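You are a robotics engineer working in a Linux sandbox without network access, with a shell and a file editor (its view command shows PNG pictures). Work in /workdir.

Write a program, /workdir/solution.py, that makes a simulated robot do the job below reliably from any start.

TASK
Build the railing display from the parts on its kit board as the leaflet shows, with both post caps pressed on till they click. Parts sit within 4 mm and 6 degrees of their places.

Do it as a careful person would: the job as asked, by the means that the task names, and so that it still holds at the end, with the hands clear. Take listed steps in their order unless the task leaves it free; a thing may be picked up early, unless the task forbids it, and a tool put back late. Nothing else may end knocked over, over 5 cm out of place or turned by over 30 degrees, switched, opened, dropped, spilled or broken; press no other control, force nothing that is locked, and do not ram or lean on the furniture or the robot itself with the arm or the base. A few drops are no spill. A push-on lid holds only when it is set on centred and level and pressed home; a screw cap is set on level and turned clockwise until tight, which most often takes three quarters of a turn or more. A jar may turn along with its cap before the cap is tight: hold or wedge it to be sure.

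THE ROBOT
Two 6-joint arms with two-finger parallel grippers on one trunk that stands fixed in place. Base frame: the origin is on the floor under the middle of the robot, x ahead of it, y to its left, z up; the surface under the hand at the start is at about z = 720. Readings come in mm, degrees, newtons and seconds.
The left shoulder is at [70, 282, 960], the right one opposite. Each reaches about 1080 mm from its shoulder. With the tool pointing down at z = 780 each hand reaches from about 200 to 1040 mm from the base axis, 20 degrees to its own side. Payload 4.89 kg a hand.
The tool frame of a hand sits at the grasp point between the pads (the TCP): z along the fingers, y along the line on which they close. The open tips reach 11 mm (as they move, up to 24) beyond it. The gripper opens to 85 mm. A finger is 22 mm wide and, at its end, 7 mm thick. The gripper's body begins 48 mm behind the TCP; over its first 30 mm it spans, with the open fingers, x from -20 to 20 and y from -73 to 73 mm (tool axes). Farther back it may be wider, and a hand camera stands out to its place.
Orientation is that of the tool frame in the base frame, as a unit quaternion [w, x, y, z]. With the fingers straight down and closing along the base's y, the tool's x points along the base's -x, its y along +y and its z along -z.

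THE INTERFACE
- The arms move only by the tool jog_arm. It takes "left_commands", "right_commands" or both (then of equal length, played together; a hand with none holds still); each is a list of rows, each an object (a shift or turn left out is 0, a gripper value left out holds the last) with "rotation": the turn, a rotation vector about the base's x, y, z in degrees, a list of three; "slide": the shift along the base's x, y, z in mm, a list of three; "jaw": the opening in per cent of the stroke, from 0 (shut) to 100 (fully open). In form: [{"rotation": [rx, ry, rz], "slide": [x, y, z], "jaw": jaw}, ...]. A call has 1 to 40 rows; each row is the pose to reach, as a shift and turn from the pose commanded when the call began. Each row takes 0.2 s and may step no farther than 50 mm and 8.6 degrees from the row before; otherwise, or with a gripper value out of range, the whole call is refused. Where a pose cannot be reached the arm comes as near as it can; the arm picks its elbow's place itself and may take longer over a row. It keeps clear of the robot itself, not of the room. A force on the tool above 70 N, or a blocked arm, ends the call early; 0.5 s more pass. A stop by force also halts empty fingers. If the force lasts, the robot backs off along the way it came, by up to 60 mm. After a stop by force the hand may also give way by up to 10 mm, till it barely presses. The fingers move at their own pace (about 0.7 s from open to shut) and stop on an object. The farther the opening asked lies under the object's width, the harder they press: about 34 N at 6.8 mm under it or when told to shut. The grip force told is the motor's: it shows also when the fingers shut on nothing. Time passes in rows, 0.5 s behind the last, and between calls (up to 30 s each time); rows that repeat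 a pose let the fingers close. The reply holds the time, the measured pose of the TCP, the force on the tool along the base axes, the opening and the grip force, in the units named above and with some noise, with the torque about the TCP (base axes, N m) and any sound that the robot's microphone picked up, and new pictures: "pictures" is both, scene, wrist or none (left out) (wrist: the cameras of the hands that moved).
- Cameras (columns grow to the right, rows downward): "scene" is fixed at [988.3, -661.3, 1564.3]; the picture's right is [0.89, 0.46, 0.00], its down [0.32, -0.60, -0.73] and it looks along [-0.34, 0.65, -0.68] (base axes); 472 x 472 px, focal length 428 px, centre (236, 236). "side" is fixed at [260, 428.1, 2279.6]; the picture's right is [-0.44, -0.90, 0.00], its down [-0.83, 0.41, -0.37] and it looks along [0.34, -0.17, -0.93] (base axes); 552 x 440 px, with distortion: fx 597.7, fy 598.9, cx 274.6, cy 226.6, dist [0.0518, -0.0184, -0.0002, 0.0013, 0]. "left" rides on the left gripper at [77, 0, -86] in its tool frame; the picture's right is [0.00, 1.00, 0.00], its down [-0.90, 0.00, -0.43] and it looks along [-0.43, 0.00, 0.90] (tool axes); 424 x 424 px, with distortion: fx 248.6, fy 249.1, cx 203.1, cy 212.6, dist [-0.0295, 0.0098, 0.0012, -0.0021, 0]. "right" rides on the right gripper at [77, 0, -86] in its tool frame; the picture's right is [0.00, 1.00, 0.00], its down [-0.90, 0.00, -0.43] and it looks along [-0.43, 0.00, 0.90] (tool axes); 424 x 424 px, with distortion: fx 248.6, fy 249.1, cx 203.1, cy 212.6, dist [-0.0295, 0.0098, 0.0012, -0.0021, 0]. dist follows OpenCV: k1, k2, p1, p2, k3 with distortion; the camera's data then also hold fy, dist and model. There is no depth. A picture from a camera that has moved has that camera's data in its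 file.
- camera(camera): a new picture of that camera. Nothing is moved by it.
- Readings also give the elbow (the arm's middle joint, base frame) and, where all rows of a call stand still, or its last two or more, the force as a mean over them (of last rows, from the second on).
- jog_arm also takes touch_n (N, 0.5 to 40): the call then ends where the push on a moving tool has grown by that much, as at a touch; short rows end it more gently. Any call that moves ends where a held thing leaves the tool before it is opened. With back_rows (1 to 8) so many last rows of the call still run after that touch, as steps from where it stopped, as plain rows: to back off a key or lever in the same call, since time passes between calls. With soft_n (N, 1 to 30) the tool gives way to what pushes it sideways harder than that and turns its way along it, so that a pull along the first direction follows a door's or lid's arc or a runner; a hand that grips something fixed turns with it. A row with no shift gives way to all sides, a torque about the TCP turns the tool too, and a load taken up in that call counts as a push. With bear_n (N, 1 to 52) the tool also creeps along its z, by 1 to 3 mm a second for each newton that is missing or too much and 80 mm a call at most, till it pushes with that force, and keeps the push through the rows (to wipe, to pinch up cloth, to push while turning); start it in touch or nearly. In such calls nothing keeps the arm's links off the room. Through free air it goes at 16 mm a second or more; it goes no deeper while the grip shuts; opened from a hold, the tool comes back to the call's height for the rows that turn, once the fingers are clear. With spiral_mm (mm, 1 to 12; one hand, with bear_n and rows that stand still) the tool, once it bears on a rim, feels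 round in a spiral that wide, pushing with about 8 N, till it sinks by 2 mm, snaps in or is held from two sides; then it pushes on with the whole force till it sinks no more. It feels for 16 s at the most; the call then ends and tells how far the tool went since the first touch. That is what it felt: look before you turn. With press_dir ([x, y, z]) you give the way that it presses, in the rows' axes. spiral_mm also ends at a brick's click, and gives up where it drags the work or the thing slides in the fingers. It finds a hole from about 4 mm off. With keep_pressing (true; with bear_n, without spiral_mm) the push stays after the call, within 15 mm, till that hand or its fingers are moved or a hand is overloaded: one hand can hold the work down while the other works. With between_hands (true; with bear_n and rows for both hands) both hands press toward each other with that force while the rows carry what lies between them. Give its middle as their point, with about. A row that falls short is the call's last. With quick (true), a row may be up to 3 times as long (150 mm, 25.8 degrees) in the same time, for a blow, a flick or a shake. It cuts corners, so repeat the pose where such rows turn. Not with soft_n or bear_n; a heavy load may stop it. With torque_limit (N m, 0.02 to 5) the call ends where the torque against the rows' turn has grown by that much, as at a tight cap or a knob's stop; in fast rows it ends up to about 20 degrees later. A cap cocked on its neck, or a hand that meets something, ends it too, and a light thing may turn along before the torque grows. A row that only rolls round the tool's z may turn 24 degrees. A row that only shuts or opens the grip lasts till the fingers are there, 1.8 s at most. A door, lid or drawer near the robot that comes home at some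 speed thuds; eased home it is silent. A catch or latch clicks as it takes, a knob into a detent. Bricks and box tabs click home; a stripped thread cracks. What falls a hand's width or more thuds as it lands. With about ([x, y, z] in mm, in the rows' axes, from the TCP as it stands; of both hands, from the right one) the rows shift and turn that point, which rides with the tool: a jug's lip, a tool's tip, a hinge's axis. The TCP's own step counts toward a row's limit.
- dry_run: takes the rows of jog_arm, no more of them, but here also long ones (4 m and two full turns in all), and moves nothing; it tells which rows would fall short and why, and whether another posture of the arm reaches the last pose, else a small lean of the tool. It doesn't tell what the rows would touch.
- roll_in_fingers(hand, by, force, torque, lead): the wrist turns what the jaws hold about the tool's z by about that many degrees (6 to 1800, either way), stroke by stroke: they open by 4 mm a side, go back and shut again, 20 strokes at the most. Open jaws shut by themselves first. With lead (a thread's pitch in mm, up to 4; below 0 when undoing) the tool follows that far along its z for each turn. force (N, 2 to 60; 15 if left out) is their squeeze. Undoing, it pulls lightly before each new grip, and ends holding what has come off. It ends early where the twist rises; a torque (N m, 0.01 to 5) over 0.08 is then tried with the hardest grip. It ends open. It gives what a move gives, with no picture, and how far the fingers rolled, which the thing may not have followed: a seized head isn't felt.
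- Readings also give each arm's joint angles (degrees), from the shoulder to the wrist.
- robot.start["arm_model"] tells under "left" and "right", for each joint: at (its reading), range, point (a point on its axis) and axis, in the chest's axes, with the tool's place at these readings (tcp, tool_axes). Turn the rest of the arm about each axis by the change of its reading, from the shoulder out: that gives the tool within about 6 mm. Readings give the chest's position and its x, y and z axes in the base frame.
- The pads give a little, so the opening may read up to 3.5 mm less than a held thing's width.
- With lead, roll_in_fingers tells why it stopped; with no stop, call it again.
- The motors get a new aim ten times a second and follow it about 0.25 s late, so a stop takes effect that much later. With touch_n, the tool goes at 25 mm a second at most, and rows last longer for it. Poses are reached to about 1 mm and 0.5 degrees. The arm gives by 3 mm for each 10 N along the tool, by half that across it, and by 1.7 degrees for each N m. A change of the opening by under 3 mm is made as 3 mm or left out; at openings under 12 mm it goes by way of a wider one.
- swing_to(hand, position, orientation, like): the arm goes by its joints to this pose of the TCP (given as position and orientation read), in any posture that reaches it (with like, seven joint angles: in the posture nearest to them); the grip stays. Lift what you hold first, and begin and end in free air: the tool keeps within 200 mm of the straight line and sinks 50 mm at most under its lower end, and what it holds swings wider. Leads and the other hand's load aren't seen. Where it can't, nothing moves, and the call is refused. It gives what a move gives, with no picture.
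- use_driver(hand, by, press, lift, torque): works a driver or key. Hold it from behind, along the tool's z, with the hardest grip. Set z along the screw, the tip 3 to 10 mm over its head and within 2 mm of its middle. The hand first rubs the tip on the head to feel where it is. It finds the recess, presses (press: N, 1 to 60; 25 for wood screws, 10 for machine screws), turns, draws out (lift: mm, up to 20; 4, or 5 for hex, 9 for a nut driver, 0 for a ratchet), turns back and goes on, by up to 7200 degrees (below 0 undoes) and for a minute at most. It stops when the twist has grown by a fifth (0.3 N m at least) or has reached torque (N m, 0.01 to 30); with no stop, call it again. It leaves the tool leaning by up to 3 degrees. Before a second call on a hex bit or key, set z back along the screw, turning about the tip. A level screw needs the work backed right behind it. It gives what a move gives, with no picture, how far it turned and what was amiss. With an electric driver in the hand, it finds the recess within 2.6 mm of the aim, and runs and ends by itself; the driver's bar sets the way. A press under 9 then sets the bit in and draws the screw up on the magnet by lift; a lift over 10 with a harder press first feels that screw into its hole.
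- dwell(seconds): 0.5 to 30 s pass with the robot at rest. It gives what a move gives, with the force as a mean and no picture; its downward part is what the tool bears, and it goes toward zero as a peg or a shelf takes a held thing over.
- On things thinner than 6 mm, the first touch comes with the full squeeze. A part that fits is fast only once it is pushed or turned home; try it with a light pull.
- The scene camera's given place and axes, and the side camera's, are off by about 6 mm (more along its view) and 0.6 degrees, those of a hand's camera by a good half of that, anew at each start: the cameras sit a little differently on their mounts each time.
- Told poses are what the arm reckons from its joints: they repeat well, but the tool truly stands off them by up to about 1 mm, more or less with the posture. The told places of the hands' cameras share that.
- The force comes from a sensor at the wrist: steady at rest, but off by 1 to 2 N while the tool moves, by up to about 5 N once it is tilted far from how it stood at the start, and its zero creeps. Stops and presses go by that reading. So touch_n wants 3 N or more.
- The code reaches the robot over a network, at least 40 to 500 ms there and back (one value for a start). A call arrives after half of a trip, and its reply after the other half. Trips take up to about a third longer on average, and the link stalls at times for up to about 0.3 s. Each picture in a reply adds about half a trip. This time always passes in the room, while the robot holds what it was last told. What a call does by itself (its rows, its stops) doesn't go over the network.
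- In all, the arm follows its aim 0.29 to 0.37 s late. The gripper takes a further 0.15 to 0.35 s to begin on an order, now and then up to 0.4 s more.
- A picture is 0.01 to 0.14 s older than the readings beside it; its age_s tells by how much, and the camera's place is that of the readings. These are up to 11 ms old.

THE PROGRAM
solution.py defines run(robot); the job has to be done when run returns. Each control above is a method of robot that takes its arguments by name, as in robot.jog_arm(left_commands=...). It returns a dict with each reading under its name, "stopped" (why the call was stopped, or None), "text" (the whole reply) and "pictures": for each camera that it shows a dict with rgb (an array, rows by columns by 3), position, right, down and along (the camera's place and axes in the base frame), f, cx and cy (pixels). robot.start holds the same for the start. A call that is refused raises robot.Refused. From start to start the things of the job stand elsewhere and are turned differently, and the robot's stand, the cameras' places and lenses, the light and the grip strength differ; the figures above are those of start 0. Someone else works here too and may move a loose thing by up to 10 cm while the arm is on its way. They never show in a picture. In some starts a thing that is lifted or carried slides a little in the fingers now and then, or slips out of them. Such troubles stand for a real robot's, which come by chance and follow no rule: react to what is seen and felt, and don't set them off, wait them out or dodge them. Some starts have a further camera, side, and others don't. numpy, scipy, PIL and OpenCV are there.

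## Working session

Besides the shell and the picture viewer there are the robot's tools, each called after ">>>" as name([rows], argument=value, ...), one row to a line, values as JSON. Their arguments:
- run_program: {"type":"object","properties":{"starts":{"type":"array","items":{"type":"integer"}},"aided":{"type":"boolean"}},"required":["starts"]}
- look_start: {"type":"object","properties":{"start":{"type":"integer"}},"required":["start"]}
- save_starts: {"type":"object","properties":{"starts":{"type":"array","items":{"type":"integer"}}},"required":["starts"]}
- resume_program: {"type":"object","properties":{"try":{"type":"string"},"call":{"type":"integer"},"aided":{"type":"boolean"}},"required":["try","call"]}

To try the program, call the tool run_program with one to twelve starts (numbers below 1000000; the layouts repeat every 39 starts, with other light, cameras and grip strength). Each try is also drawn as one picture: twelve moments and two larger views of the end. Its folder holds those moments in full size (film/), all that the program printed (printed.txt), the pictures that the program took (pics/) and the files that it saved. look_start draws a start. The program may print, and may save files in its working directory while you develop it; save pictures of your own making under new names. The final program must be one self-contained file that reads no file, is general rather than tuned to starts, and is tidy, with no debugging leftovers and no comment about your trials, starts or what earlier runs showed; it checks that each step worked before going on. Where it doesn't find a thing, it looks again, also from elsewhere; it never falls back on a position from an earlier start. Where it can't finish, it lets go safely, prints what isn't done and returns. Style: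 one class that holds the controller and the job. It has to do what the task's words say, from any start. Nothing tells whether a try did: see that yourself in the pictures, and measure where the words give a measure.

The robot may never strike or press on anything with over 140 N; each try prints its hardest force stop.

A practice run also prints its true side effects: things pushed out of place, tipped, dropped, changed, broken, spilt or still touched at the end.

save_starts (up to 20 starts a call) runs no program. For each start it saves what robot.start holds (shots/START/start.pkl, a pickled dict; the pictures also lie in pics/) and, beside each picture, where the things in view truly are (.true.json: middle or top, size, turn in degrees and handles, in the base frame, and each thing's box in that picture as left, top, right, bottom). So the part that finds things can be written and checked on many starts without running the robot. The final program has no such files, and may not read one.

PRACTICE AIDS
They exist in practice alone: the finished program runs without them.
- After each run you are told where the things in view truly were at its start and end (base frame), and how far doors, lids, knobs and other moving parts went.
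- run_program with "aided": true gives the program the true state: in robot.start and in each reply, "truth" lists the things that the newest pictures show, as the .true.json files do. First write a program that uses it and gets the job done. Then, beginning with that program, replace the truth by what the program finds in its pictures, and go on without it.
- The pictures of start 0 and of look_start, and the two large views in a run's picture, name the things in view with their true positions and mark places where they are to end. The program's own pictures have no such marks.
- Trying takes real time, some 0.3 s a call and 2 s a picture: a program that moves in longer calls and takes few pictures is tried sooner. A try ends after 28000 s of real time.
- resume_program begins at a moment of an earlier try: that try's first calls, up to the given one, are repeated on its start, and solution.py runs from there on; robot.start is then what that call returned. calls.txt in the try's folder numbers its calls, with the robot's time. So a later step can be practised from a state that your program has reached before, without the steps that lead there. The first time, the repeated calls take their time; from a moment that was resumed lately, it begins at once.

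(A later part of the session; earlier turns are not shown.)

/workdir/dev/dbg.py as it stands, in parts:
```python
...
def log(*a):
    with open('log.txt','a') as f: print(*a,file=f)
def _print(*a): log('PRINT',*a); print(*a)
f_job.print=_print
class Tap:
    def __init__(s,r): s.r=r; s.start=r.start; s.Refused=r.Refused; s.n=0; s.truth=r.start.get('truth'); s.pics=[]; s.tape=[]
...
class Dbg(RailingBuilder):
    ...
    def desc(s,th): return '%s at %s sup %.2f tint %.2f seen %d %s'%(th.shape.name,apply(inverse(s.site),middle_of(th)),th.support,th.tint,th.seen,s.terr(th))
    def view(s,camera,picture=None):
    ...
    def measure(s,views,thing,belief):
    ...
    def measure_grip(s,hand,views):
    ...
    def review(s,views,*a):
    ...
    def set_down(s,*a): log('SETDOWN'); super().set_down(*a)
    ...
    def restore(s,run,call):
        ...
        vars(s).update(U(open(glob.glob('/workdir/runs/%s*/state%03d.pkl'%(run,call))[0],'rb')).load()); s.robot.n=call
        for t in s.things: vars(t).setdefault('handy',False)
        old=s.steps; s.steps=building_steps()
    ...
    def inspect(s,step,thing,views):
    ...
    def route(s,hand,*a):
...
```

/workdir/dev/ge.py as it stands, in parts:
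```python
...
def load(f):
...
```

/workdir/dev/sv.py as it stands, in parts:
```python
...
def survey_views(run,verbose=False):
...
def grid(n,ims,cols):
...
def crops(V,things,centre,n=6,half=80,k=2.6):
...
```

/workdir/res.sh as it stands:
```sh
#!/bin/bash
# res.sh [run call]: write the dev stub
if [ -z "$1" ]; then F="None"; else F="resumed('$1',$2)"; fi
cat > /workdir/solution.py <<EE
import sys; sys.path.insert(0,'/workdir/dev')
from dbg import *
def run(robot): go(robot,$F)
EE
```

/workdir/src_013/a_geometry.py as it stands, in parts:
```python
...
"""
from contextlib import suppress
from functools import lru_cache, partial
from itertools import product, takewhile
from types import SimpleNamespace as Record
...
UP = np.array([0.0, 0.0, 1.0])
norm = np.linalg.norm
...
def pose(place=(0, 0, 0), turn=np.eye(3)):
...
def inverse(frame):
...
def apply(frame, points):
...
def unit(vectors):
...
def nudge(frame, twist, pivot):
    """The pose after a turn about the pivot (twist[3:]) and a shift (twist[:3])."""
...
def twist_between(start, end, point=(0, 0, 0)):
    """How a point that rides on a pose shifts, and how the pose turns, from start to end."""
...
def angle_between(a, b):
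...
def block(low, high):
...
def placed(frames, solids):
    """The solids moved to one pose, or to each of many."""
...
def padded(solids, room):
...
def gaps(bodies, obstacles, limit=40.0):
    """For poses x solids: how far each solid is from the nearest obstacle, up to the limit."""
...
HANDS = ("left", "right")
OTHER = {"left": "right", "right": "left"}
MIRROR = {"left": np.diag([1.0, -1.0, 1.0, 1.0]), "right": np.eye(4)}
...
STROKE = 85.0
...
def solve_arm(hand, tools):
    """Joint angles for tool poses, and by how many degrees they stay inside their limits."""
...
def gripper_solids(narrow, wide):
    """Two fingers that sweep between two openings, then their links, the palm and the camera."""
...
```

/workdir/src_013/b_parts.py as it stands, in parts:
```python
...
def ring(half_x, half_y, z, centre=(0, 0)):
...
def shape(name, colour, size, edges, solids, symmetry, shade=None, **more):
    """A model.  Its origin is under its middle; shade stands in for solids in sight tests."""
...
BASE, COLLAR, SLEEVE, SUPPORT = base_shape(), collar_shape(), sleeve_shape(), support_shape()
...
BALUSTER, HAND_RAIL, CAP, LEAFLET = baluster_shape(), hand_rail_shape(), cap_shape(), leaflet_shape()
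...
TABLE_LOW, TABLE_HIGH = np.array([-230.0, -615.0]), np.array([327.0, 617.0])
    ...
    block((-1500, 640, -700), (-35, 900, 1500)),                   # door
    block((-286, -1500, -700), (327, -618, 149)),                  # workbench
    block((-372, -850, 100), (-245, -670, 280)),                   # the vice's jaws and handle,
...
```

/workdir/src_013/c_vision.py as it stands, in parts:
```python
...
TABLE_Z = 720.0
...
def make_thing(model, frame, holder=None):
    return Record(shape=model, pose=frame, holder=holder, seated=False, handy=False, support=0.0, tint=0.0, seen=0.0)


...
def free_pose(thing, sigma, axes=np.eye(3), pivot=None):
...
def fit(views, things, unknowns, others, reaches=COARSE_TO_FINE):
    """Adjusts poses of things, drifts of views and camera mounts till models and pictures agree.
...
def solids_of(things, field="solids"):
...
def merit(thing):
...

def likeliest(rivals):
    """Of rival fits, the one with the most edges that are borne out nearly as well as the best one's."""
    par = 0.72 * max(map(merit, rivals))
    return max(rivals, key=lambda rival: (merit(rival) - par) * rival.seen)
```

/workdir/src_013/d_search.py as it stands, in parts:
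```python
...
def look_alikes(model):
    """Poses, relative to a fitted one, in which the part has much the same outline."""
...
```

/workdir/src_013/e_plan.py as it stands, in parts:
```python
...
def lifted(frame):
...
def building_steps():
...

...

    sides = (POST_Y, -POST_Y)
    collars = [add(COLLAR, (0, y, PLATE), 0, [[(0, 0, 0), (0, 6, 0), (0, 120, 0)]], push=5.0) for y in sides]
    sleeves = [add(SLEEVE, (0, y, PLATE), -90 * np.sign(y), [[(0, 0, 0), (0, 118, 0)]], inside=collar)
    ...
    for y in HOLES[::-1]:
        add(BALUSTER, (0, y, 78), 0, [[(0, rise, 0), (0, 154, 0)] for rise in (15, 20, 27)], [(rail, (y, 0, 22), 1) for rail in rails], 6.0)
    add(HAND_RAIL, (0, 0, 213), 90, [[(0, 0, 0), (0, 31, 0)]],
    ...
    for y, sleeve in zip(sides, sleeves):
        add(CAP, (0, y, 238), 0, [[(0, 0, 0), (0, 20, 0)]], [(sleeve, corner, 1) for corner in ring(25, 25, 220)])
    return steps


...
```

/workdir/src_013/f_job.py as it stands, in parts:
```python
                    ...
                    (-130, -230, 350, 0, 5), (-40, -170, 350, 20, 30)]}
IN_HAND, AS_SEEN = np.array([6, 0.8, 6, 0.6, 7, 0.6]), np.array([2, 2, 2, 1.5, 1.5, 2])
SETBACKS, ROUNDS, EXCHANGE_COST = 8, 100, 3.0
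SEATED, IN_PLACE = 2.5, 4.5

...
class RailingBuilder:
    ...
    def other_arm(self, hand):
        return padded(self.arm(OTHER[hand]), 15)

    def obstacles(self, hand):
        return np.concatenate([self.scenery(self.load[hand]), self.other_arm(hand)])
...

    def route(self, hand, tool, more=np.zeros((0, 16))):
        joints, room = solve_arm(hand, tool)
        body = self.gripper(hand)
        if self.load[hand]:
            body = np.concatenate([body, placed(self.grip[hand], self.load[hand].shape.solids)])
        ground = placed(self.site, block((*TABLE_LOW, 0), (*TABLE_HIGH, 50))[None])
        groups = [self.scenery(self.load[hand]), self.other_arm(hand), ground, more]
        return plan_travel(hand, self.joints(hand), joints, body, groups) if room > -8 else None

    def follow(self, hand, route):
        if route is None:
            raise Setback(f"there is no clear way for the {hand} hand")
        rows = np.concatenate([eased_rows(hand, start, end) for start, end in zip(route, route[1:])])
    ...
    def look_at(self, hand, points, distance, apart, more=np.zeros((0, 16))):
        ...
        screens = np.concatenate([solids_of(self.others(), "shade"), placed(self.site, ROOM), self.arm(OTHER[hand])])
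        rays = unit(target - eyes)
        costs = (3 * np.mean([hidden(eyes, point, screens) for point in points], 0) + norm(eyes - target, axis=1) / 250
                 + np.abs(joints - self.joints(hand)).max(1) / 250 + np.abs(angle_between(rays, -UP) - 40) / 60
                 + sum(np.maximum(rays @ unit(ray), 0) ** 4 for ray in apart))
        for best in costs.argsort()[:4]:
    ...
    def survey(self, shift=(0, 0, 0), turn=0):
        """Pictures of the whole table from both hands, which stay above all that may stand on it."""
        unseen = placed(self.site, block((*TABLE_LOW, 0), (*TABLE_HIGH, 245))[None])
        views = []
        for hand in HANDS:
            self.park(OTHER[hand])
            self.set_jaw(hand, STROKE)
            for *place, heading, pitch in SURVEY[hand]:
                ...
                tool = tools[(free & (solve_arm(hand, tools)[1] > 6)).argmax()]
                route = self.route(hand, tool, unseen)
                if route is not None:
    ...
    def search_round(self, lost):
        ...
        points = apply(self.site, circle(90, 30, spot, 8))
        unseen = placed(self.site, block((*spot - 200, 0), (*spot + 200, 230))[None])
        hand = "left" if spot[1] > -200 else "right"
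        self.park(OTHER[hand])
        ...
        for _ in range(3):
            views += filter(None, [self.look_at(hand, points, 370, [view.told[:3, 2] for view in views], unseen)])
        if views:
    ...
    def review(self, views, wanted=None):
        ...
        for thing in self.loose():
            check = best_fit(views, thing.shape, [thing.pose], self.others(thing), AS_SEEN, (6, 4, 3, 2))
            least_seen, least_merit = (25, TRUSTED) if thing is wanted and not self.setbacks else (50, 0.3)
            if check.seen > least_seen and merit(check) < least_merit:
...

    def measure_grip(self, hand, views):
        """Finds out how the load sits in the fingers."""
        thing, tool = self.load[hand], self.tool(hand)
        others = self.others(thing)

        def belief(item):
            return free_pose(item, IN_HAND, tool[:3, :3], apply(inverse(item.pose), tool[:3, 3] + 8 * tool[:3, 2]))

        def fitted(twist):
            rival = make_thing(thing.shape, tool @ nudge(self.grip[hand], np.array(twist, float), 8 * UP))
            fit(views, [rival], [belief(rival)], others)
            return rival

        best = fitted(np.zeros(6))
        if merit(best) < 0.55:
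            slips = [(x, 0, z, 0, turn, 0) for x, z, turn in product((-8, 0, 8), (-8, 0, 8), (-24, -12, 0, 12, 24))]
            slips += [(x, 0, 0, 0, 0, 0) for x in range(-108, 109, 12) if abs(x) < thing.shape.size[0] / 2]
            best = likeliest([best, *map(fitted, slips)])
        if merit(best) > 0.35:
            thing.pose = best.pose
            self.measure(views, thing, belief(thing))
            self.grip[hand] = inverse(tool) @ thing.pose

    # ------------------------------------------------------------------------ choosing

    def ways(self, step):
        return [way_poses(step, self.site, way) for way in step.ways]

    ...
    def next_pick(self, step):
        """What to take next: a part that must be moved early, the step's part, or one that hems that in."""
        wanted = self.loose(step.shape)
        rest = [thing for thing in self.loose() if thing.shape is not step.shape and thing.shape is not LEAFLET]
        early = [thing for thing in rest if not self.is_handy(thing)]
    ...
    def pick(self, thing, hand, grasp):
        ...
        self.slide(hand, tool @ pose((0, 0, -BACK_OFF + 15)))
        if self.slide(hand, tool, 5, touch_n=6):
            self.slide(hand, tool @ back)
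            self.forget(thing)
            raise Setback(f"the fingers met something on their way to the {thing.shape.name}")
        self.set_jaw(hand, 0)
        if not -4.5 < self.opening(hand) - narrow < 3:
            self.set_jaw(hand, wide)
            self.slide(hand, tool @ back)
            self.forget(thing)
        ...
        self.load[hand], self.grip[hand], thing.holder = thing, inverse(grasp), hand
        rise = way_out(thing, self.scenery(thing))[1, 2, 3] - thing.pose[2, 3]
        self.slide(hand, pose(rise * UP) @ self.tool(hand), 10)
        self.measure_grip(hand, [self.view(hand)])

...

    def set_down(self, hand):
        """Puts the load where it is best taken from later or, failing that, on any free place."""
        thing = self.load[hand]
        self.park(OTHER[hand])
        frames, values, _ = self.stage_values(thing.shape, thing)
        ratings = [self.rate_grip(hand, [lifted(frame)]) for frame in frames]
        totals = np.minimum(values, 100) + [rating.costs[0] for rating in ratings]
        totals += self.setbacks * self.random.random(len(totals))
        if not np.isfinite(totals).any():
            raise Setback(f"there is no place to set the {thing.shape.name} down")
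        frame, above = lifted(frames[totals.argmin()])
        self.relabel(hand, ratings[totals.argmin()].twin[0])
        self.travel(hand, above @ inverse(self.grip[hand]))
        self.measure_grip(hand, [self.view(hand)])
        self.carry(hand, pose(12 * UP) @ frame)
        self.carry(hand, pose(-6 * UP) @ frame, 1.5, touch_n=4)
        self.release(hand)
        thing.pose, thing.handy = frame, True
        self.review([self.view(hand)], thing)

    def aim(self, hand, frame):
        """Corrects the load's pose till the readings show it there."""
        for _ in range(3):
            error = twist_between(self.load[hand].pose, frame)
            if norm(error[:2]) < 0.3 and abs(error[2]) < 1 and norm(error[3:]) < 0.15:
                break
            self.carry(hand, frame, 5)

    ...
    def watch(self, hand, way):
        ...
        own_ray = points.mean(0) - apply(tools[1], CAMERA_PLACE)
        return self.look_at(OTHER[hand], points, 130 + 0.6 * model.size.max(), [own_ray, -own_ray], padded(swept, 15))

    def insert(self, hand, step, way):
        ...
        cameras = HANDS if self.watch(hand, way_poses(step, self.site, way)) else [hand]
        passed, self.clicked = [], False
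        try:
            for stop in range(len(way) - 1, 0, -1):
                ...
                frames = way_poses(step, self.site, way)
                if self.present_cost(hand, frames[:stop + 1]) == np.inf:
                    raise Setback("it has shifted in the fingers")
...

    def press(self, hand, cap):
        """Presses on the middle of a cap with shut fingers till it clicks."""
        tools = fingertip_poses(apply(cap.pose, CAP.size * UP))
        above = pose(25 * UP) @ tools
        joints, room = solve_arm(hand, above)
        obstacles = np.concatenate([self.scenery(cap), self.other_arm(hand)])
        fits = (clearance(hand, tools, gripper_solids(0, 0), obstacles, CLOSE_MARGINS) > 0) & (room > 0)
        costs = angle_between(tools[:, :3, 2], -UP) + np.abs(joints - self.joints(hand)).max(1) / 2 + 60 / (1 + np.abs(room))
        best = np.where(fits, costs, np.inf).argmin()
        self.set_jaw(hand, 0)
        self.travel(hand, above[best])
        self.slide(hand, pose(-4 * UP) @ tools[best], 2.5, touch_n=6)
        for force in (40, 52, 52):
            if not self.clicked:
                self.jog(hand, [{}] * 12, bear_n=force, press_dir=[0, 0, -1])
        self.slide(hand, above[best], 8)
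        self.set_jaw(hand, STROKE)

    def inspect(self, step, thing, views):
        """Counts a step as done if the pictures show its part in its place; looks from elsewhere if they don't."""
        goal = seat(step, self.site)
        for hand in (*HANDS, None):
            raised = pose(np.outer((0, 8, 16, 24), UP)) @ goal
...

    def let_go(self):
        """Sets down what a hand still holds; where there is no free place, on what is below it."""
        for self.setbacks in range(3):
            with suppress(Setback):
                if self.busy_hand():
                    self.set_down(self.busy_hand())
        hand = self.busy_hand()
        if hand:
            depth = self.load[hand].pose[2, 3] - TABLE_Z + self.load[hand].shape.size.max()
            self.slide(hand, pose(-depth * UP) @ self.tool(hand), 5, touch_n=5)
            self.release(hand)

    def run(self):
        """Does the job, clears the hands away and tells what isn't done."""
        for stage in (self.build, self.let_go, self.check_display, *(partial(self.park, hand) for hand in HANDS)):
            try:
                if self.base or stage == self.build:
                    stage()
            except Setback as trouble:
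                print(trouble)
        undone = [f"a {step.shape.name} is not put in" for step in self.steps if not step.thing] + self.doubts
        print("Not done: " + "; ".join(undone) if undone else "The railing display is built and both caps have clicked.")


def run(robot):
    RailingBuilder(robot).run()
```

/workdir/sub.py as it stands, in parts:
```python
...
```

```bash
cd /workdir && grep -H "heard" runs/01[123]_*/log.txt | sed 's/  */ /g; s/runs.//; s/.log.txt//' | cut -c1-200; grep -H -B1 "inspect cap" runs/01[123]_*/log.txt | grep measure | sed 's/  */ /g; s/runs.//; s/.log.txt//' | cut -c1-160
```

```text
011_start0: #358 t880 l n10 bear36 p[813.4 353.4 973.5] f[ 2.5 -2. 20.6] w59.5 heard: snap
011_start0: #381 t929 l n10 bear36 p[810.3 12.9 990.7] f[ 1.4 1.4 35.3] w60.0 heard: snap
012_start5: #419 t993 l n12 bear40 p[ 812.9 402.9 1028.6] f[-3.9 0.1 39.7] w0.0 heard: snap
012_start5: #447 t1052 l n12 bear40 p[ 814.3 61.8 1030.7] f[ 0.5 0.8 40.7] w0.0 heard: snap
013_start10: #66 t170 l n31 p[767.3 602.5 947.7] f[-0.3 -0.2 0.8] w42.4 stopped in row 8 (left hand): the held thing left the tool heard: thud
013_start19: #439 t1000 l n12 bear40 p[ 813.1 352. 1027.2] f[-3.3 0.7 41.2] w0.0 heard: snap
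013_start19: #467 t1063 l n12 bear40 p[ 815.2 11.4 1029.1] f[ 1.6 1.1 40. ] w0.0 heard: snap
013_start3: #386 t815 l n1 jaw72 p[860.3 353. 998.7] f[0.9 0.2 1.9] w72.0 heard: snap
013_start3: #418 t882 l n12 bear40 p[ 864.8 13. 1029.8] f[ 0.5 0.3 40.2] w0.0 heard: snap
013_start33: #348 t945 l n40 p[ 656. -186.2 1037.5] f[ 1.3 -0.4 -0.6] w9.5 stopped in row 10 (left hand): the held thing left the tool heard: thud
013_start33: #400 t1099 l n1 jaw72 p[813.8 451. 996.4] f[ 0.3 -1.2 0.2] w72.0 heard: snap
013_start33: #432 t1186 l n12 bear40 p[ 811.7 113.1 1027.9] f[-0.4 -1.5 39.4] w0.0 heard: snap
013_start7: #500 t1201 l n12 bear40 p[ 812.9 352.8 1027.1] f[-3.9 1.2 40. ] w0.0 heard: snap
013_start7: #523 t1249 l n1 jaw72 p[809.8 12.5 998.3] f[-0.8 0.8 -1.6] w71.9 heard: snap
013_start19- measure #443 cap at [ -0.4 169.7 255.7] sup 0.79 tint 0.83 seen 160 vs truth [0.7 0.3 0.9] yaw 0.7/91 tilt 0.2/0 drift [-0. 0.1 0. ] [-0.2 0.1 0.2]
013_start19- measure #471 cap at [ -0.6 -170.8 255.9] sup 0.82 tint 0.93 seen 124 vs truth [ 0.4 -0.3 0.7] yaw -0.3/-90 tilt 0.2/0 drift [-0.3 -0.4 -0.3] [ 0.2 
013_start3- measure #394 cap at [ 0.1 170.8 256.9] sup 0.78 tint 0.91 seen 161 vs truth [0.9 1.3 0.1] yaw 0.7/-89 tilt 0.3/0 drift [-0.3 -0.1 -0. ] [ 0.4 -0.2 -
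013_start3- measure #422 cap at [ -0.5 -169.4 256.1] sup 0.83 tint 0.95 seen 127 vs truth [-0. 1.1 0.8] yaw 0.5/-89 tilt 0.2/0 drift [-0.2 -0.2 -0.2] [ 0.2 -0.4
013_start33- measure #408 cap at [ 0.4 169.5 256.7] sup 0.78 tint 0.74 seen 161 vs truth [-1. -0.5 -0.1] yaw 0.5/0 tilt 0.4/0 drift [0.7 0.1 0.1] [-0.2 0.6 0.2]
013_start33- measure #436 cap at [ -0.5 -169.7 255.8] sup 0.78 tint 0.91 seen 127 vs truth [-0.3 0.4 0.5] yaw 0.4/-180 tilt 0.1/0 drift [ 0.1 -0.4 -0.2] [-1.4 -
013_start7- measure #504 cap at [ 0.2 169.9 255.6] sup 0.77 tint 0.86 seen 129 vs truth [0.4 0.7 0.7] yaw -0.3/-90 tilt 0.1/0 drift [-0.4 0.1 -0.3] [1.4 0.1 0.1
013_start7- measure #531 cap at [ 0. -170.1 257. ] sup 0.85 tint 0.88 seen 130 vs truth [-0.4 0.7 -0.1] yaw 0.0/-90 tilt 0.4/0 drift [-0.3 -0.2 -0. ] [ 1. -0.5 
```

```bash
cd /workdir && cat > /tmp/e1.py <<'EOF'
import sys; sys.path.insert(0,'/workdir')
from sub import *
sub('b',"block((-286, -1500, -700), (327, -618, 149)),                  # workbench","block((-286, -1500, -700), (327, -630, 153)),                  # workbench")
sub('e',"for rise in (15, 20, 27)]","for rise in (14, 18, 22)]")
sub('e',"[[(0, 0, 0), (0, 6, 0), (0, 120, 0)]], push=5.0)","[[(0, rise, 0), (0, rise + 6, 0), (0, 120, 0)] for rise in (0, 3)], push=5.0)")
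sub('c','''def likeliest(rivals):
    """Of rival fits, the one with the most edges that are borne out nearly as well as the best one's."""
    par = 0.72 * max(map(merit, rivals))
    return max(rivals, key=lambda rival: (merit(rival) - par) * rival.seen)''','''def likeliest(rivals, lead=0.0):
    """Of rival fits, the one with the most edges that are borne out nearly as well as the best one's.

    The first one starts with a lead, and in doubt a part is taken to be the right way up.
    """
    par = 0.72 * max(map(merit, rivals))
    return max(rivals, key=lambda rival: (merit(rival) - par + 0.01 * rival.pose[2, 2]) * rival.seen + lead * (rival is rivals[0]))''')
sub('f',"IN_HAND, AS_SEEN = np.array([6, 0.8, 6, 0.6, 7, 0.6]), np.array([2, 2, 2, 1.5, 1.5, 2])",
"""# Standard deviations of a part's pose: held fast or slid in the fingers (tool axes), and where it was last seen.
HELD, SLID = np.array([1, 0.8, 1, 0.5, 0.7, 0.5]), np.array([6, 0.8, 6, 0.6, 7, 0.6])
AS_SEEN, AS_SEEN_FLAT = np.array([2, 2, 2, 1.5, 1.5, 2]), np.array([2, 2, 0.4, 0.1, 0.1, 2])""")
sub('f',"return padded(self.arm(OTHER[hand]), 15)","return padded(self.arm(OTHER[hand]), ARM_GAP)")
sub('f',"padded(swept, 15))","padded(swept, ARM_GAP))")
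sub('f',"SEATED, IN_PLACE = 2.5, 4.5","SEATED, IN_PLACE, ARM_GAP = 2.5, 4.5, 22.0")
sub('f','''    def obstacles(self, hand):''','''    def below(self, height):
        """All space up to a height over the board, as an obstacle."""
        return placed(self.site, block((-2000, -2000, -700), (2000, 2000, height))[None])

    def obstacles(self, hand):''')
between('f','    def route(self, hand','    def follow(self','''    def route(self, hand, tool, more=np.zeros((0, 16))):
        """Postures that lead a hand with its load to a pose, or None."""
        joints, room = solve_arm(hand, tool)
        body = self.gripper(hand)
        if room < -8 or clearance(hand, tool[None], body, self.other_arm(hand), CLOSE_MARGINS)[0] < 0:
            return None
        if self.load[hand]:
            body = np.concatenate([body, placed(self.grip[hand], self.load[hand].shape.solids)])
        groups = [self.scenery(self.load[hand]), self.other_arm(hand), self.below(50), more]
        return plan_travel(hand, self.joints(hand), joints, body, groups)

''')
sub('f','''        rays = unit(target - eyes)
''','''        rays = unit(target - eyes)
        crossing = (tools[:, 1, 3] - self.tool(OTHER[hand])[1, 3]) * MIRROR[hand][1, 1]
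''')
sub('f','''                 + sum(np.maximum(rays @ unit(ray), 0) ** 4 for ray in apart))''','''                 + sum(np.maximum(rays @ unit(ray), 0) ** 4 for ray in apart) + np.maximum(crossing, 0) / 200)''')
sub('f','''        unseen = placed(self.site, block((*TABLE_LOW, 0), (*TABLE_HIGH, 245))[None])
''','')
sub('f',"route = self.route(hand, tool, unseen)","route = self.route(hand, tool, self.below(245))")
sub('f','''        unseen = placed(self.site, block((*spot - 200, 0), (*spot + 200, 230))[None])
''','')
sub('f',"[view.told[:3, 2] for view in views], unseen)])","[view.told[:3, 2] for view in views], self.below(230))])")
sub('f','''            check = best_fit(views, thing.shape, [thing.pose], self.others(thing), AS_SEEN, (6, 4, 3, 2))
''','''            sigma = AS_SEEN_FLAT if np.abs(thing.pose[2, :3]).max() > np.cos(np.radians(0.6)) else AS_SEEN
            check = best_fit(views, thing.shape, [thing.pose], self.others(thing), sigma, (6, 4, 3, 2))
''')
between('f','    def measure_grip(self','    # ------------------------------------------------------------------------ choosing','''    def measure_grip(self, hand, views):
        """Finds out how the load sits in the fingers; it counts as slid or turned only if that fits clearly better."""
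        thing, tool = self.load[hand], self.tool(hand)
        pads = apply(tool, 8 * UP)

        def belief(item, sigma):
            return free_pose(item, sigma, tool[:3, :3], apply(inverse(item.pose), pads))

        def fitted(frame, sigma):
            rival = make_thing(thing.shape, frame)
            fit(views, [rival], [belief(rival, sigma)], self.others(thing))
            return rival

        held, slid = fitted(thing.pose, HELD), fitted(thing.pose, SLID)
        if merit(slid) < 0.55:
            slips = [(x, 0, z, 0, turn, 0) for x, z, turn in product((-8, 0, 8), (-8, 0, 8), (-24, -12, 0, 12, 24))]
            slips += [(x, 0, 0, 0, 0, 0) for x in range(-108, 109, 12) if abs(x) < thing.shape.size[0] / 2]
            slid = likeliest([slid] + [fitted(tool @ nudge(self.grip[hand], np.array(slip, float), 8 * UP), SLID) for slip in slips])
        best = slid if merit(slid) > merit(held) + 0.08 else held
        if thing.shape is SLEEVE:
            best = likeliest([fitted(frame, HELD) for frame in best.pose @ look_alikes(SLEEVE)], lead=4)
        if merit(best) > 0.35:
            thing.pose = best.pose
            self.measure(views, thing, belief(thing, HELD))
            self.grip[hand] = inverse(tool) @ thing.pose

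''')
sub('f','''        wanted = self.loose(step.shape)
''','''        place = placed(seat(step, self.site), step.shape.solids)
        wanted = ([thing for thing in self.loose(step.shape) if gaps(solids_of([thing]), place).min() < 3]
                  or self.loose(step.shape))
''')
sub('f','''        if self.slide(hand, tool, 5, touch_n=6):
            self.slide(hand, tool @ back)
            self.forget(thing)
            raise Setback(f"the fingers met something on their way to the {thing.shape.name}")
''','''        if self.slide(hand, tool, 5, touch_n=6):
            if norm(twist_between(self.tool(hand), tool)[:3]) > 3:
                self.slide(hand, tool @ back)
                self.forget(thing)
                raise Setback(f"the fingers met something on their way to the {thing.shape.name}")
            grasp = grasp @ pose((0, 0, -3))
            self.slide(hand, thing.pose @ grasp)
''')
sub('f','''        rise = way_out(thing, self.scenery(thing))[1, 2, 3] - thing.pose[2, 3]
        self.slide(hand, pose(rise * UP) @ self.tool(hand), 10)
''','''        thing.way_out = way_out(thing, self.scenery(thing))
        self.carry(hand, thing.way_out[1], 10)
''')
sub('c',"seated=False, handy=False, support","seated=False, handy=False, way_out=None, support")
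between('f','    def set_down(self','    def aim(self','''    def set_down(self, hand):
        """Puts the load where it is best taken from later or, failing that, on any free place or back where it was."""
        thing = self.load[hand]
        self.park(OTHER[hand])
        frames, values, _ = self.stage_values(thing.shape, thing)
        ways = [lifted(frame) for frame in frames] + [thing.way_out]
        ratings = [self.rate_grip(hand, [pose(rise * UP) @ way for rise in (0, 5, 10)]) for way in ways]
        totals = np.r_[np.minimum(values, 100), 200] + [rating.costs[0] + 4 * rating.way[0] for rating in ratings]
        totals += self.setbacks * self.random.random(len(totals))
        if not np.isfinite(totals).any():
            raise Setback(f"there is no place to set the {thing.shape.name} down")
        frame, above = ways[totals.argmin()]
        self.relabel(hand, ratings[totals.argmin()].twin[0])
        self.travel(hand, above @ inverse(self.grip[hand]))
        self.measure_grip(hand, [self.view(hand)])
        if misfit(thing, above) > FAR_OFF:
            raise Setback(f"the {thing.shape.name} isn't held as was thought")
        self.aim(hand, above)
        self.carry(hand, pose(-6 * UP) @ frame, 2, touch_n=4)
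        if thing.pose[2, 3] - frame[2, 3] > 15:
            self.carry(hand, above)
            raise Setback(f"the {thing.shape.name} met something as it was set down")
        self.release(hand)
        thing.pose, thing.handy = frame, True
        self.review([self.view(hand)], thing)

''')
sub('f',"SEATED, IN_PLACE, ARM_GAP = 2.5, 4.5, 22.0","SEATED, IN_PLACE, FAR_OFF, ARM_GAP = 2.5, 4.5, 50.0, 22.0")
sub('f','''                if self.present_cost(hand, frames[:stop + 1]) == np.inf:''','''                if misfit(thing, frames[stop]) > FAR_OFF or self.present_cost(hand, frames[:stop + 1]) == np.inf:''')
sub('f',"        passed, self.clicked = [], False\n","        passed = []\n")
sub('f','''        self.travel(hand, above[best])
''','''        self.travel(hand, above[best])
        self.clicked = False
''')
sub('f','''        for hand in HANDS:
            views += filter(None, [self.look_at(hand, points, 400''','''        for hand in HANDS:
            self.park(OTHER[hand])
            views += filter(None, [self.look_at(hand, points, 400''')
sub('dev/dbg.py',"vars(t).setdefault('handy',False)","vars(t).setdefault('handy',False); vars(t).setdefault('way_out',lifted(t.pose))")
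EOF
python /tmp/e1.py && ./res.sh 013_start7 504 && cd dev && python -c "import dbg"
```

```text
(no output)
```

>>> resume_program(try="013_start7", call=504, aided=true)

```text
start 7: the program ran to its end; ended at 1349 s after 67 calls; force stops 0; side effects: none; picture: runs/014_start7/film.png
truly, at the start (base frame, mm): white trim collar middle [758.0, 483.0, 740.0], turned -94.0 degrees; bracketed post sleeve middle [859.0, -146.0, 841.0], turned 72.0 degrees; white trim collar middle [756.0, 633.0, 740.0], turned -3.0 degrees; bracketed post sleeve middle [885.0, -377.0, 828.0], turned 12.0 degrees; white rail support middle [909.0, 703.0, 742.0], turned -23.0 degrees; white bottom rail middle [663.0, 503.0, 746.0], turned -90.0 degrees; silver guide rail middle [644.0, 160.0, 742.0], turned -72.0 degrees; black baluster middle [758.0, -93.0, 804.0], turned -90.0 degrees; black baluster middle [758.0, -140.0, 804.0], turned -90.0 degrees; black baluster middle [758.0, -187.0, 804.0], turned -90.0 degrees; black baluster middle [758.0, -234.0, 804.0], turned -90.0 degrees; black baluster middle [758.0, -281.0, 804.0], turned -90.0 degrees; cedar hand rail middle [658.0, -216.0, 744.0], turned -102.0 degrees; black post cap middle [868.0, 473.0, 748.0], turned -95.0 degrees; black post cap middle [868.0, 568.0, 748.0], turned -85.0 degrees; railing display base middle [813.0, 183.0, 800.0], turned -90.0 degrees
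truly, at the end (base frame, mm): white trim collar middle [814.0, 12.0, 768.0], turned -90.0 degrees; bracketed post sleeve middle [813.0, 344.0, 869.0], turned -90.0 degrees; white trim collar middle [813.0, 352.0, 768.0], turned 0.0 degrees; bracketed post sleeve middle [813.0, 21.0, 869.0], turned 90.0 degrees; white rail support middle [813.0, 183.0, 781.0], turned -98.0 degrees; white bottom rail middle [813.0, 181.0, 819.0], turned 90.0 degrees; silver guide rail middle [813.0, 181.0, 945.0], turned 90.0 degrees; black baluster middle [813.0, 275.0, 882.0], turned -103.0 degrees; black baluster middle [813.0, 229.0, 882.0], turned -45.0 degrees; black baluster middle [813.0, 182.0, 882.0], turned -45.0 degrees; black baluster middle [813.0, 134.0, 882.0], turned -31.0 degrees; black baluster middle [813.0, 88.0, 882.0], turned -45.0 degrees; cedar hand rail middle [813.0, 181.0, 957.0], turned -90.0 degrees; black post cap middle [813.0, 352.0, 986.0], turned -90.0 degrees; black post cap middle [813.0, 12.0, 986.0], turned 180.0 degrees; vice jaw middle [532.0, -580.0, 950.0], slid to -0.0 (shut 0.0, open 80.0)
truly, parts that move: vice jaw slides from 0 (shut) to 80 (open) mm: -0 at the start, -0 to -0 on the way, -0 at the end
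cap: it didn't click; trying again
The railing display is built and both caps have clicked.
```

```bash
cd /workdir && python dev/show.py 014_start7 520 600 all | cut -c1-200
```

```text
 #520 t1243 l n1 p[809.8 11.9 1016.6] f[-0.7 0.9 -1.8] w60.1 
 #521 t1244 l n1 p[811.1 11.9 1016.4] f[-1. 0.8 -2.1] w60.1 
 #522 t1247 l n12 touch9.0 soft3 p[810.2 12.3 998.6] f[-0.8 0.9 3.8] w60.1 
 #523 t1249 l n1 jaw72 p[810.2 12.4 998.6] f[-0.6 0.6 -1.3] w71.9 heard: snap
 #524 t1251 l n6 p[792. 11.4 1062.9] f[-0.8 0.9 -1.8] w71.9 
 #525 t1253 l n1 jaw0 p[792. 11.4 1062.9] f[-0.7 1. -1.6] w0.0 
 #526 t1254 l n2 p[815.1 12.9 1055.1] f[-1. 0.9 -1.2] w0.0 
 #527 t1257 l n13 touch6 p[815.4 13.1 1030.4] f[-1.2 1.1 -0.1] w0.0 row 13: TOUCH 
 #528 t1260 l n12 bear40 p[814.7 13.1 1030.4] f[-1.2 2.2 39.3] w0.0 
 #529 t1264 l n12 bear52 p[814.6 13.1 1030.3] f[-1.8 3.2 52.9] w0.0 
 #530 t1267 l n12 bear52 p[814.6 13. 1030.4] f[-1.9 2.9 51.5] w0.0 
 #531 t1268 l n3 p[815.5 12.7 1030.4] f[-0.6 1.1 14.4] w0.0 
 #532 t1271 l n1 jaw85 p[815.4 13. 1029.8] f[-1.5 1.1 -1.3] w85.1 
 measure #534 cap at [0.5 -170.3 256.9] sup 0.87 tint 0.93 seen 128 vs truth [0.1 0.5 -0.2] yaw 0.2/-90 tilt 0.3/0 drift [-0.1 -0.2 0.] [1.1 -0.5 0.2]
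 inspect cap misfit 2.3 [0.3 -0.2 2.1] views 2
PRINT cap: it didn't click; trying again
=== STEP cap [0. -170. 238.] call 534 real 52 cpu 1
PICK left cap at [0.5 -170.3 256.9] sup 0.87 tint 0.93 seen 128 vs truth [0.1 0.5 -0.2] yaw 0.2/-90 tilt 0.3/0 grasp [-5.1 0. 23.9] z [0.5 0. -0.9] x [-0.9 -0. -0.5]
 #535 t1277 r n22 p[479.8 -399.6 1149.9] f[-0.1 0. -0.5] w68.4 
 #536 t1278 l n1 jaw72 p[815.5 13. 1029.8] f[-0.9 0.8 -1.5] w72.4 
 #537 t1280 l n6 p[773.1 13.1 1046.6] f[-1.5 0.9 -1.9] w72.4 
 #538 t1281 l n1 p[773.6 12.2 1055.4] f[-1.7 1.2 -2.4] w72.4 
 review [] []
 #540 t1282 l n1 p[780.4 12.3 1042.9] f[-1.9 0.8 -2.5] w72.4 
 #541 t1285 l n12 touch6 p[807.8 12.8 994.7] f[-1.7 0.9 -2.3] w72.4 
 #542 t1288 l n1 jaw0 p[807.6 12.7 994.8] f[-1.8 1. -2.2] w60.1 
 #543 t1290 l n5 p[808.5 13. 1042.2] f[-1.4 1.5 -3.2] w60.1 heard: pop
 measure #544 cap at [0.6 -169.5 304.2] sup 0.61 tint 0.90 seen 93 vs truth [-0.7 0.2 0.] yaw 0.0/-90 tilt 0.1/0 drift [0. -0. 0.2]
 grip change [0.4 0.2 0. 0.2 -0.3 -0.3]
 #545 t1295 l n23 p[812.8 17.7 1010.2] f[-0.5 -0.8 0.] w60.1 
 #546 t1296 l n1 p[812.2 17.5 1013.2] f[-0.5 -0.9 -0.3] w60.1 
 #547 t1301 r n20 p[746.2 -25.6 1140.9] f[-2.5 -1.8 -3.3] w68.4 
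 measure #550 cap at [-0.3 -169.6 275.1] sup 0.66 tint 0.81 seen 144 vs truth [0.4 1.2 -0.1] yaw -0.6/180 tilt 0.1/0 drift [-1.1 -0.1 0.] [0.3 -0.1 0.2]
 grip change [0.4 -0.1 -0.1 0. 0.2 0.2]
 #551 t1303 l n1 p[812.8 18.4 1012.9] f[-0.7 -0.7 0.2] w60.1 
 #552 t1304 l n1 p[812.8 18.4 1012.6] f[-0.4 -0.2 -0.2] w60.1 
 #553 t1305 l n1 p[812.8 16.9 1012.6] f[-0.6 -0.9 -0.1] w60.1 
 #554 t1308 l n12 touch9.0 soft3 p[813. 16.9 994.9] f[-1.2 -0.8 5.6] w60.1 
 #555 t1310 l n1 jaw72 p[813.1 17. 995.1] f[-0.4 -0.8 0.6] w71.9 
 #556 t1312 l n6 p[813.9 51.7 1051.7] f[-0.8 -1. 0.] w71.9 
 #557 t1314 l n1 jaw0 p[814. 51.7 1051.7] f[-0.8 -1.1 0.] w0.0 
 route left None cpu 0.0
 #558 t1319 r n20 p[479.9 -399.4 1150.] f[0.5 0.4 0.5] w68.4 
 #559 t1320 l n2 p[813. 11.9 1054.3] f[-0.4 0.3 -0.1] w0.0 
 #560 t1323 l n12 touch6 p[812.6 11.2 1030.6] f[-0.6 -0.3 1.7] w0.0 row 12: TOUCH 
 #561 t1326 l n12 bear40 p[812.2 11.7 1029.1] f[-0.9 -1. 40.] w0.0 heard: snap
 #562 t1328 l n4 p[813.6 10.3 1029.9] f[-0.2 0.1 -0.5] w0.0 
 #563 t1330 l n1 jaw85 p[813.4 10.3 1030.7] f[-0.2 0.2 0.3] w84.7 
 measure #565 cap at [0.6 -170.6 256.] sup 0.86 tint 0.84 seen 80 vs truth [0.2 0.2 0.8] yaw -0.3/180 tilt 0.2/0 drift [-1.2 -0.2 0.2] [-0.2 0. -0.]
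 inspect cap misfit 0.3 [-0.2 0.2 0.2] views 2
 #566 t1334 l n15 p[692.1 304.5 1130.1] f[-0.9 -0.2 -1.] w84.7 
 #568 t1338 l n12 p[520.4 449.4 1100.] f[-0.4 0.5 -0.9] w84.7 
 #569 t1343 r n22 p[692.3 62.1 1130.3] f[-3.3 -1.7 -3.6] w68.4 
 #571 t1349 r n22 p[479.8 -399.9 1149.9] f[-0.4 0.5 -0.3] w68.4 
PRINT The railing display is built and both caps have clicked.
END real 100 cpu 2
```

```bash
cd /workdir && cat > /tmp/e2.py <<'EOF'
import sys; sys.path.insert(0,'/workdir')
from sub import *
sub('f',"        passed = []\n","        passed, self.clicked = [], False\n")
between('f','    def press(self','    def inspect(self','''    def press(self, hand, cap):
        """Presses on the middle of a cap with shut fingers till it clicks."""
        tools = fingertip_poses(apply(cap.pose, CAP.size * UP))
        above, fingers = pose(25 * UP) @ tools, gripper_solids(0, 0)
        joints, room = solve_arm(hand, above)
        costs = (angle_between(tools[:, :3, 2], -UP) + np.abs(joints - self.joints(hand)).max(1) / 2
                 + 60 / (1 + np.abs(room)) + 50 * (clearance(hand, above, fingers, self.other_arm(hand), CLOSE_MARGINS) < 0))
        costs[(room < 0) | (clearance(hand, tools, fingers, self.scenery(cap), CLOSE_MARGINS) < 0)] = np.inf
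        if costs.min() == np.inf:
            raise Setback("the fingers can't get at its top")
        self.set_jaw(hand, 0)
        self.travel(hand, above[costs.argmin()])
        self.slide(hand, pose(-4 * UP) @ tools[costs.argmin()], 2.5, touch_n=5)
        for force in (40, 52, 52):
            self.jog(hand, [{}] * 12, bear_n=force, press_dir=[0, 0, -1])
            if self.clicked:
                break
        for _ in range(2):      # the first move only takes the strain off the arm
            self.slide(hand, above[costs.argmin()], 8)
        self.set_jaw(hand, STROKE)

''')
sub('e',"add(CAP, (0, y, 238), 0, [[(0, 0, 0), (0, 20, 0)]], [(sleeve, corner, 1) for corner in ring(25, 25, 220)])","add(CAP, (0, y, 238), 0, [[(0, 3, 0), (0, 20, 0)]], [(sleeve, corner, 1) for corner in ring(25, 25, 220)], 5.0)")
between('f','    def let_go(self','def run(robot)','''    def let_go(self):
        """Sets down what a hand still holds; where there is no free place, on what is below it."""
        for _ in range(3):
            with suppress(Setback):
                if self.busy_hand():
                    self.set_down(self.busy_hand())
        hand = self.busy_hand()
        if hand:
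            depth = self.load[hand].pose[2, 3] - TABLE_Z + self.load[hand].shape.size.max()
            self.slide(hand, pose(-depth * UP) @ self.tool(hand), 5, touch_n=5)
            self.release(hand)

    def clear_hands(self):
        for hand in HANDS:
            self.park(hand)

    def run(self):
        """Does the job, clears the hands away and tells what isn't done."""
        for stage in (self.build, self.let_go, self.check_display, self.clear_hands):
            try:
                stage()
            except Exception as trouble:
                print(f"{stage.__name__} was broken off: {trouble}")
            if not self.base:
                break
        left = Counter(step.shape.name for step in self.steps if not step.thing)
        undone = [f"{count} x {name} not put in" for name, count in left.items()] + self.doubts
        print("Not done: " + "; ".join(undone) if undone else "The railing display is built and both caps have clicked.")


''')
sub('a',"from contextlib import suppress\nfrom functools import lru_cache, partial\n","from collections import Counter\nfrom contextlib import suppress\nfrom functools import lru_cache\n")
sub('dev/dbg.py',"def _print(*a): log('PRINT',*a); print(*a)","""def _print(*a):
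    log('PRINT',*a); print(*a)
    if 'broken off' in str(a[0]): log(traceback.format_exc())""")
EOF
python /tmp/e2.py && cd dev && (timeout 570 python sv.py 013_start8 013_start10 013_start25 013_start31 > /tmp/sv1.txt 2>&1 &) ; cd /workdir/dev; timeout 560 python sv.py 013_start37 013_start7 013_start38 013_start19 013_start33; cat /tmp/sv1.txt
```

```text
013_start37 missing ['sleeve'] cpu 59
    BAD hand rail at [-195.4 -325.1    8.1] sup 0.79 tint 0.84 seen 166 vs truth [-0.3 -0.1 -0.2] yaw 93.1/-87 tilt 12.8/16
013_start7 missing [] cpu 29
013_start38 missing [] cpu 22
013_start19 missing [] cpu 28
013_start33 missing [] cpu 22
013_start8 missing [] cpu 32
013_start10 missing [] cpu 33
013_start25 missing [] cpu 28
013_start31 missing [] cpu 21
```

```bash
cd /workdir/dev && (timeout 500 python sim.py 8 10 25 31 7 38 19 33 > /tmp/sim1.txt 2>&1 &); cat > t1.py <<'EOF'
from sv import *
b,V=survey_views('013_start37'); b.calibrate(V,COARSE_TO_FINE)
class U(pickle.Unpickler):
    def persistent_load(_,n): return MODELS[n]
S=U(open('/workdir/surv/37.pkl','rb')).load(); b.things=S['things']
for t in b.robot.truth:
    if 'sleeve' in t['name'] or 'hand rail' in t['name']: print(t['name'],apply(inverse(b.site),t['centre']),t['yaw'],t['tilt'],t.get('size'))
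for t in b.things: print(b.desc(t))
t=[t for t in b.robot.truth if 'sleeve' in t['name'] and t['tilt']>5][0]
grid('a',crops(V,b.others(),np.array(t['centre'],float),half=95,k=2.4),3)
EOF
python t1.py
```

```text
bracketed post sleeve [  42.  -550.7  100.2] 86.0 35 [74.0, 56.0, 220.0]
bracketed post sleeve [ -60.  -567.8   97.2] 180.0 32 [74.0, 56.0, 220.0]
cedar hand rail [-195.2 -325.     8.2] -87.0 16 [281.0, 48.0, 26.0]
leaflet at [210.3 388.6 126.7] sup 0.89 tint 0.96 seen 192 
baluster at [ -55.  -464.2   72.6] sup 0.85 tint 0.73 seen 222 vs truth [ 0.1 -0.4 -0.6] yaw -0.0/-90 tilt 0.1/0
baluster at [ -55.  -417.2   72.7] sup 0.78 tint 0.81 seen 219 vs truth [ 0.2 -0.4 -0.5] yaw -0.0/-90 tilt 0.6/0
baluster at [ -55.2 -370.3   73.1] sup 0.75 tint 0.85 seen 192 vs truth [-0.  -0.5 -0. ] yaw -0.0/-90 tilt 0.4/0
baluster at [ -55.1 -323.2   72.8] sup 0.77 tint 0.75 seen 228 vs truth [ 0.1 -0.3 -0.3] yaw -0.0/-90 tilt 0.5/0
baluster at [ -55.  -276.    72.3] sup 0.81 tint 0.79 seen 226 vs truth [ 0.2 -0.2 -0.8] yaw -0.0/-90 tilt 0.1/0
collar at [-93.3 427.    8.4] sup 0.82 tint 0.96 seen 360 vs truth [ 0.6 -0.2 -0.5] yaw 12.4/12 tilt 0.2/0
hand rail at [-195.5 -325.     8. ] sup 0.79 tint 0.84 seen 166 vs truth [-0.3 -0.1 -0.2] yaw 93.1/-87 tilt 12.8/16
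support at [ 14.5 549.7  11.6] sup 0.83 tint 0.98 seen 261 vs truth [ 0.5 -0.5  0.8] yaw -0.1/-48 tilt 1.8/0
collar at [-61.2 322.    8.4] sup 0.82 tint 0.95 seen 366 vs truth [ 0.6 -0.2 -0.5] yaw -4.8/-95 tilt 0.3/0
sleeve at [ -51.3 -567.7   97.1] sup 0.79 tint 0.92 seen 593 vs truth [-0.4  0.2 -0.1] yaw 179.8/180 tilt 32.1/32
bottom rail at [-218.2  390.1    5. ] sup 0.81 tint 0.92 seen 624 vs truth [0.6 0.1 1.1] yaw 90.0/90 tilt 0.2/0
guide rail at [-150.1   -0.5   11.4] sup 0.80 tint 0.86 seen 457 vs truth [ 0.4 -0.5  0.3] yaw 90.0/-90 tilt 0.3/0
cap at [ 32.1 298.2  16.4] sup 0.67 tint 0.83 seen 329 vs truth [ 0.8 -0.  -0.5] yaw 16.3/16 tilt 1.7/0
cap at [ 73.6 401.2  16.5] sup 0.63 tint 0.86 seen 354 vs truth [ 1.4 -0.  -0.4] yaw 73.0/164 tilt 2.4/0
```

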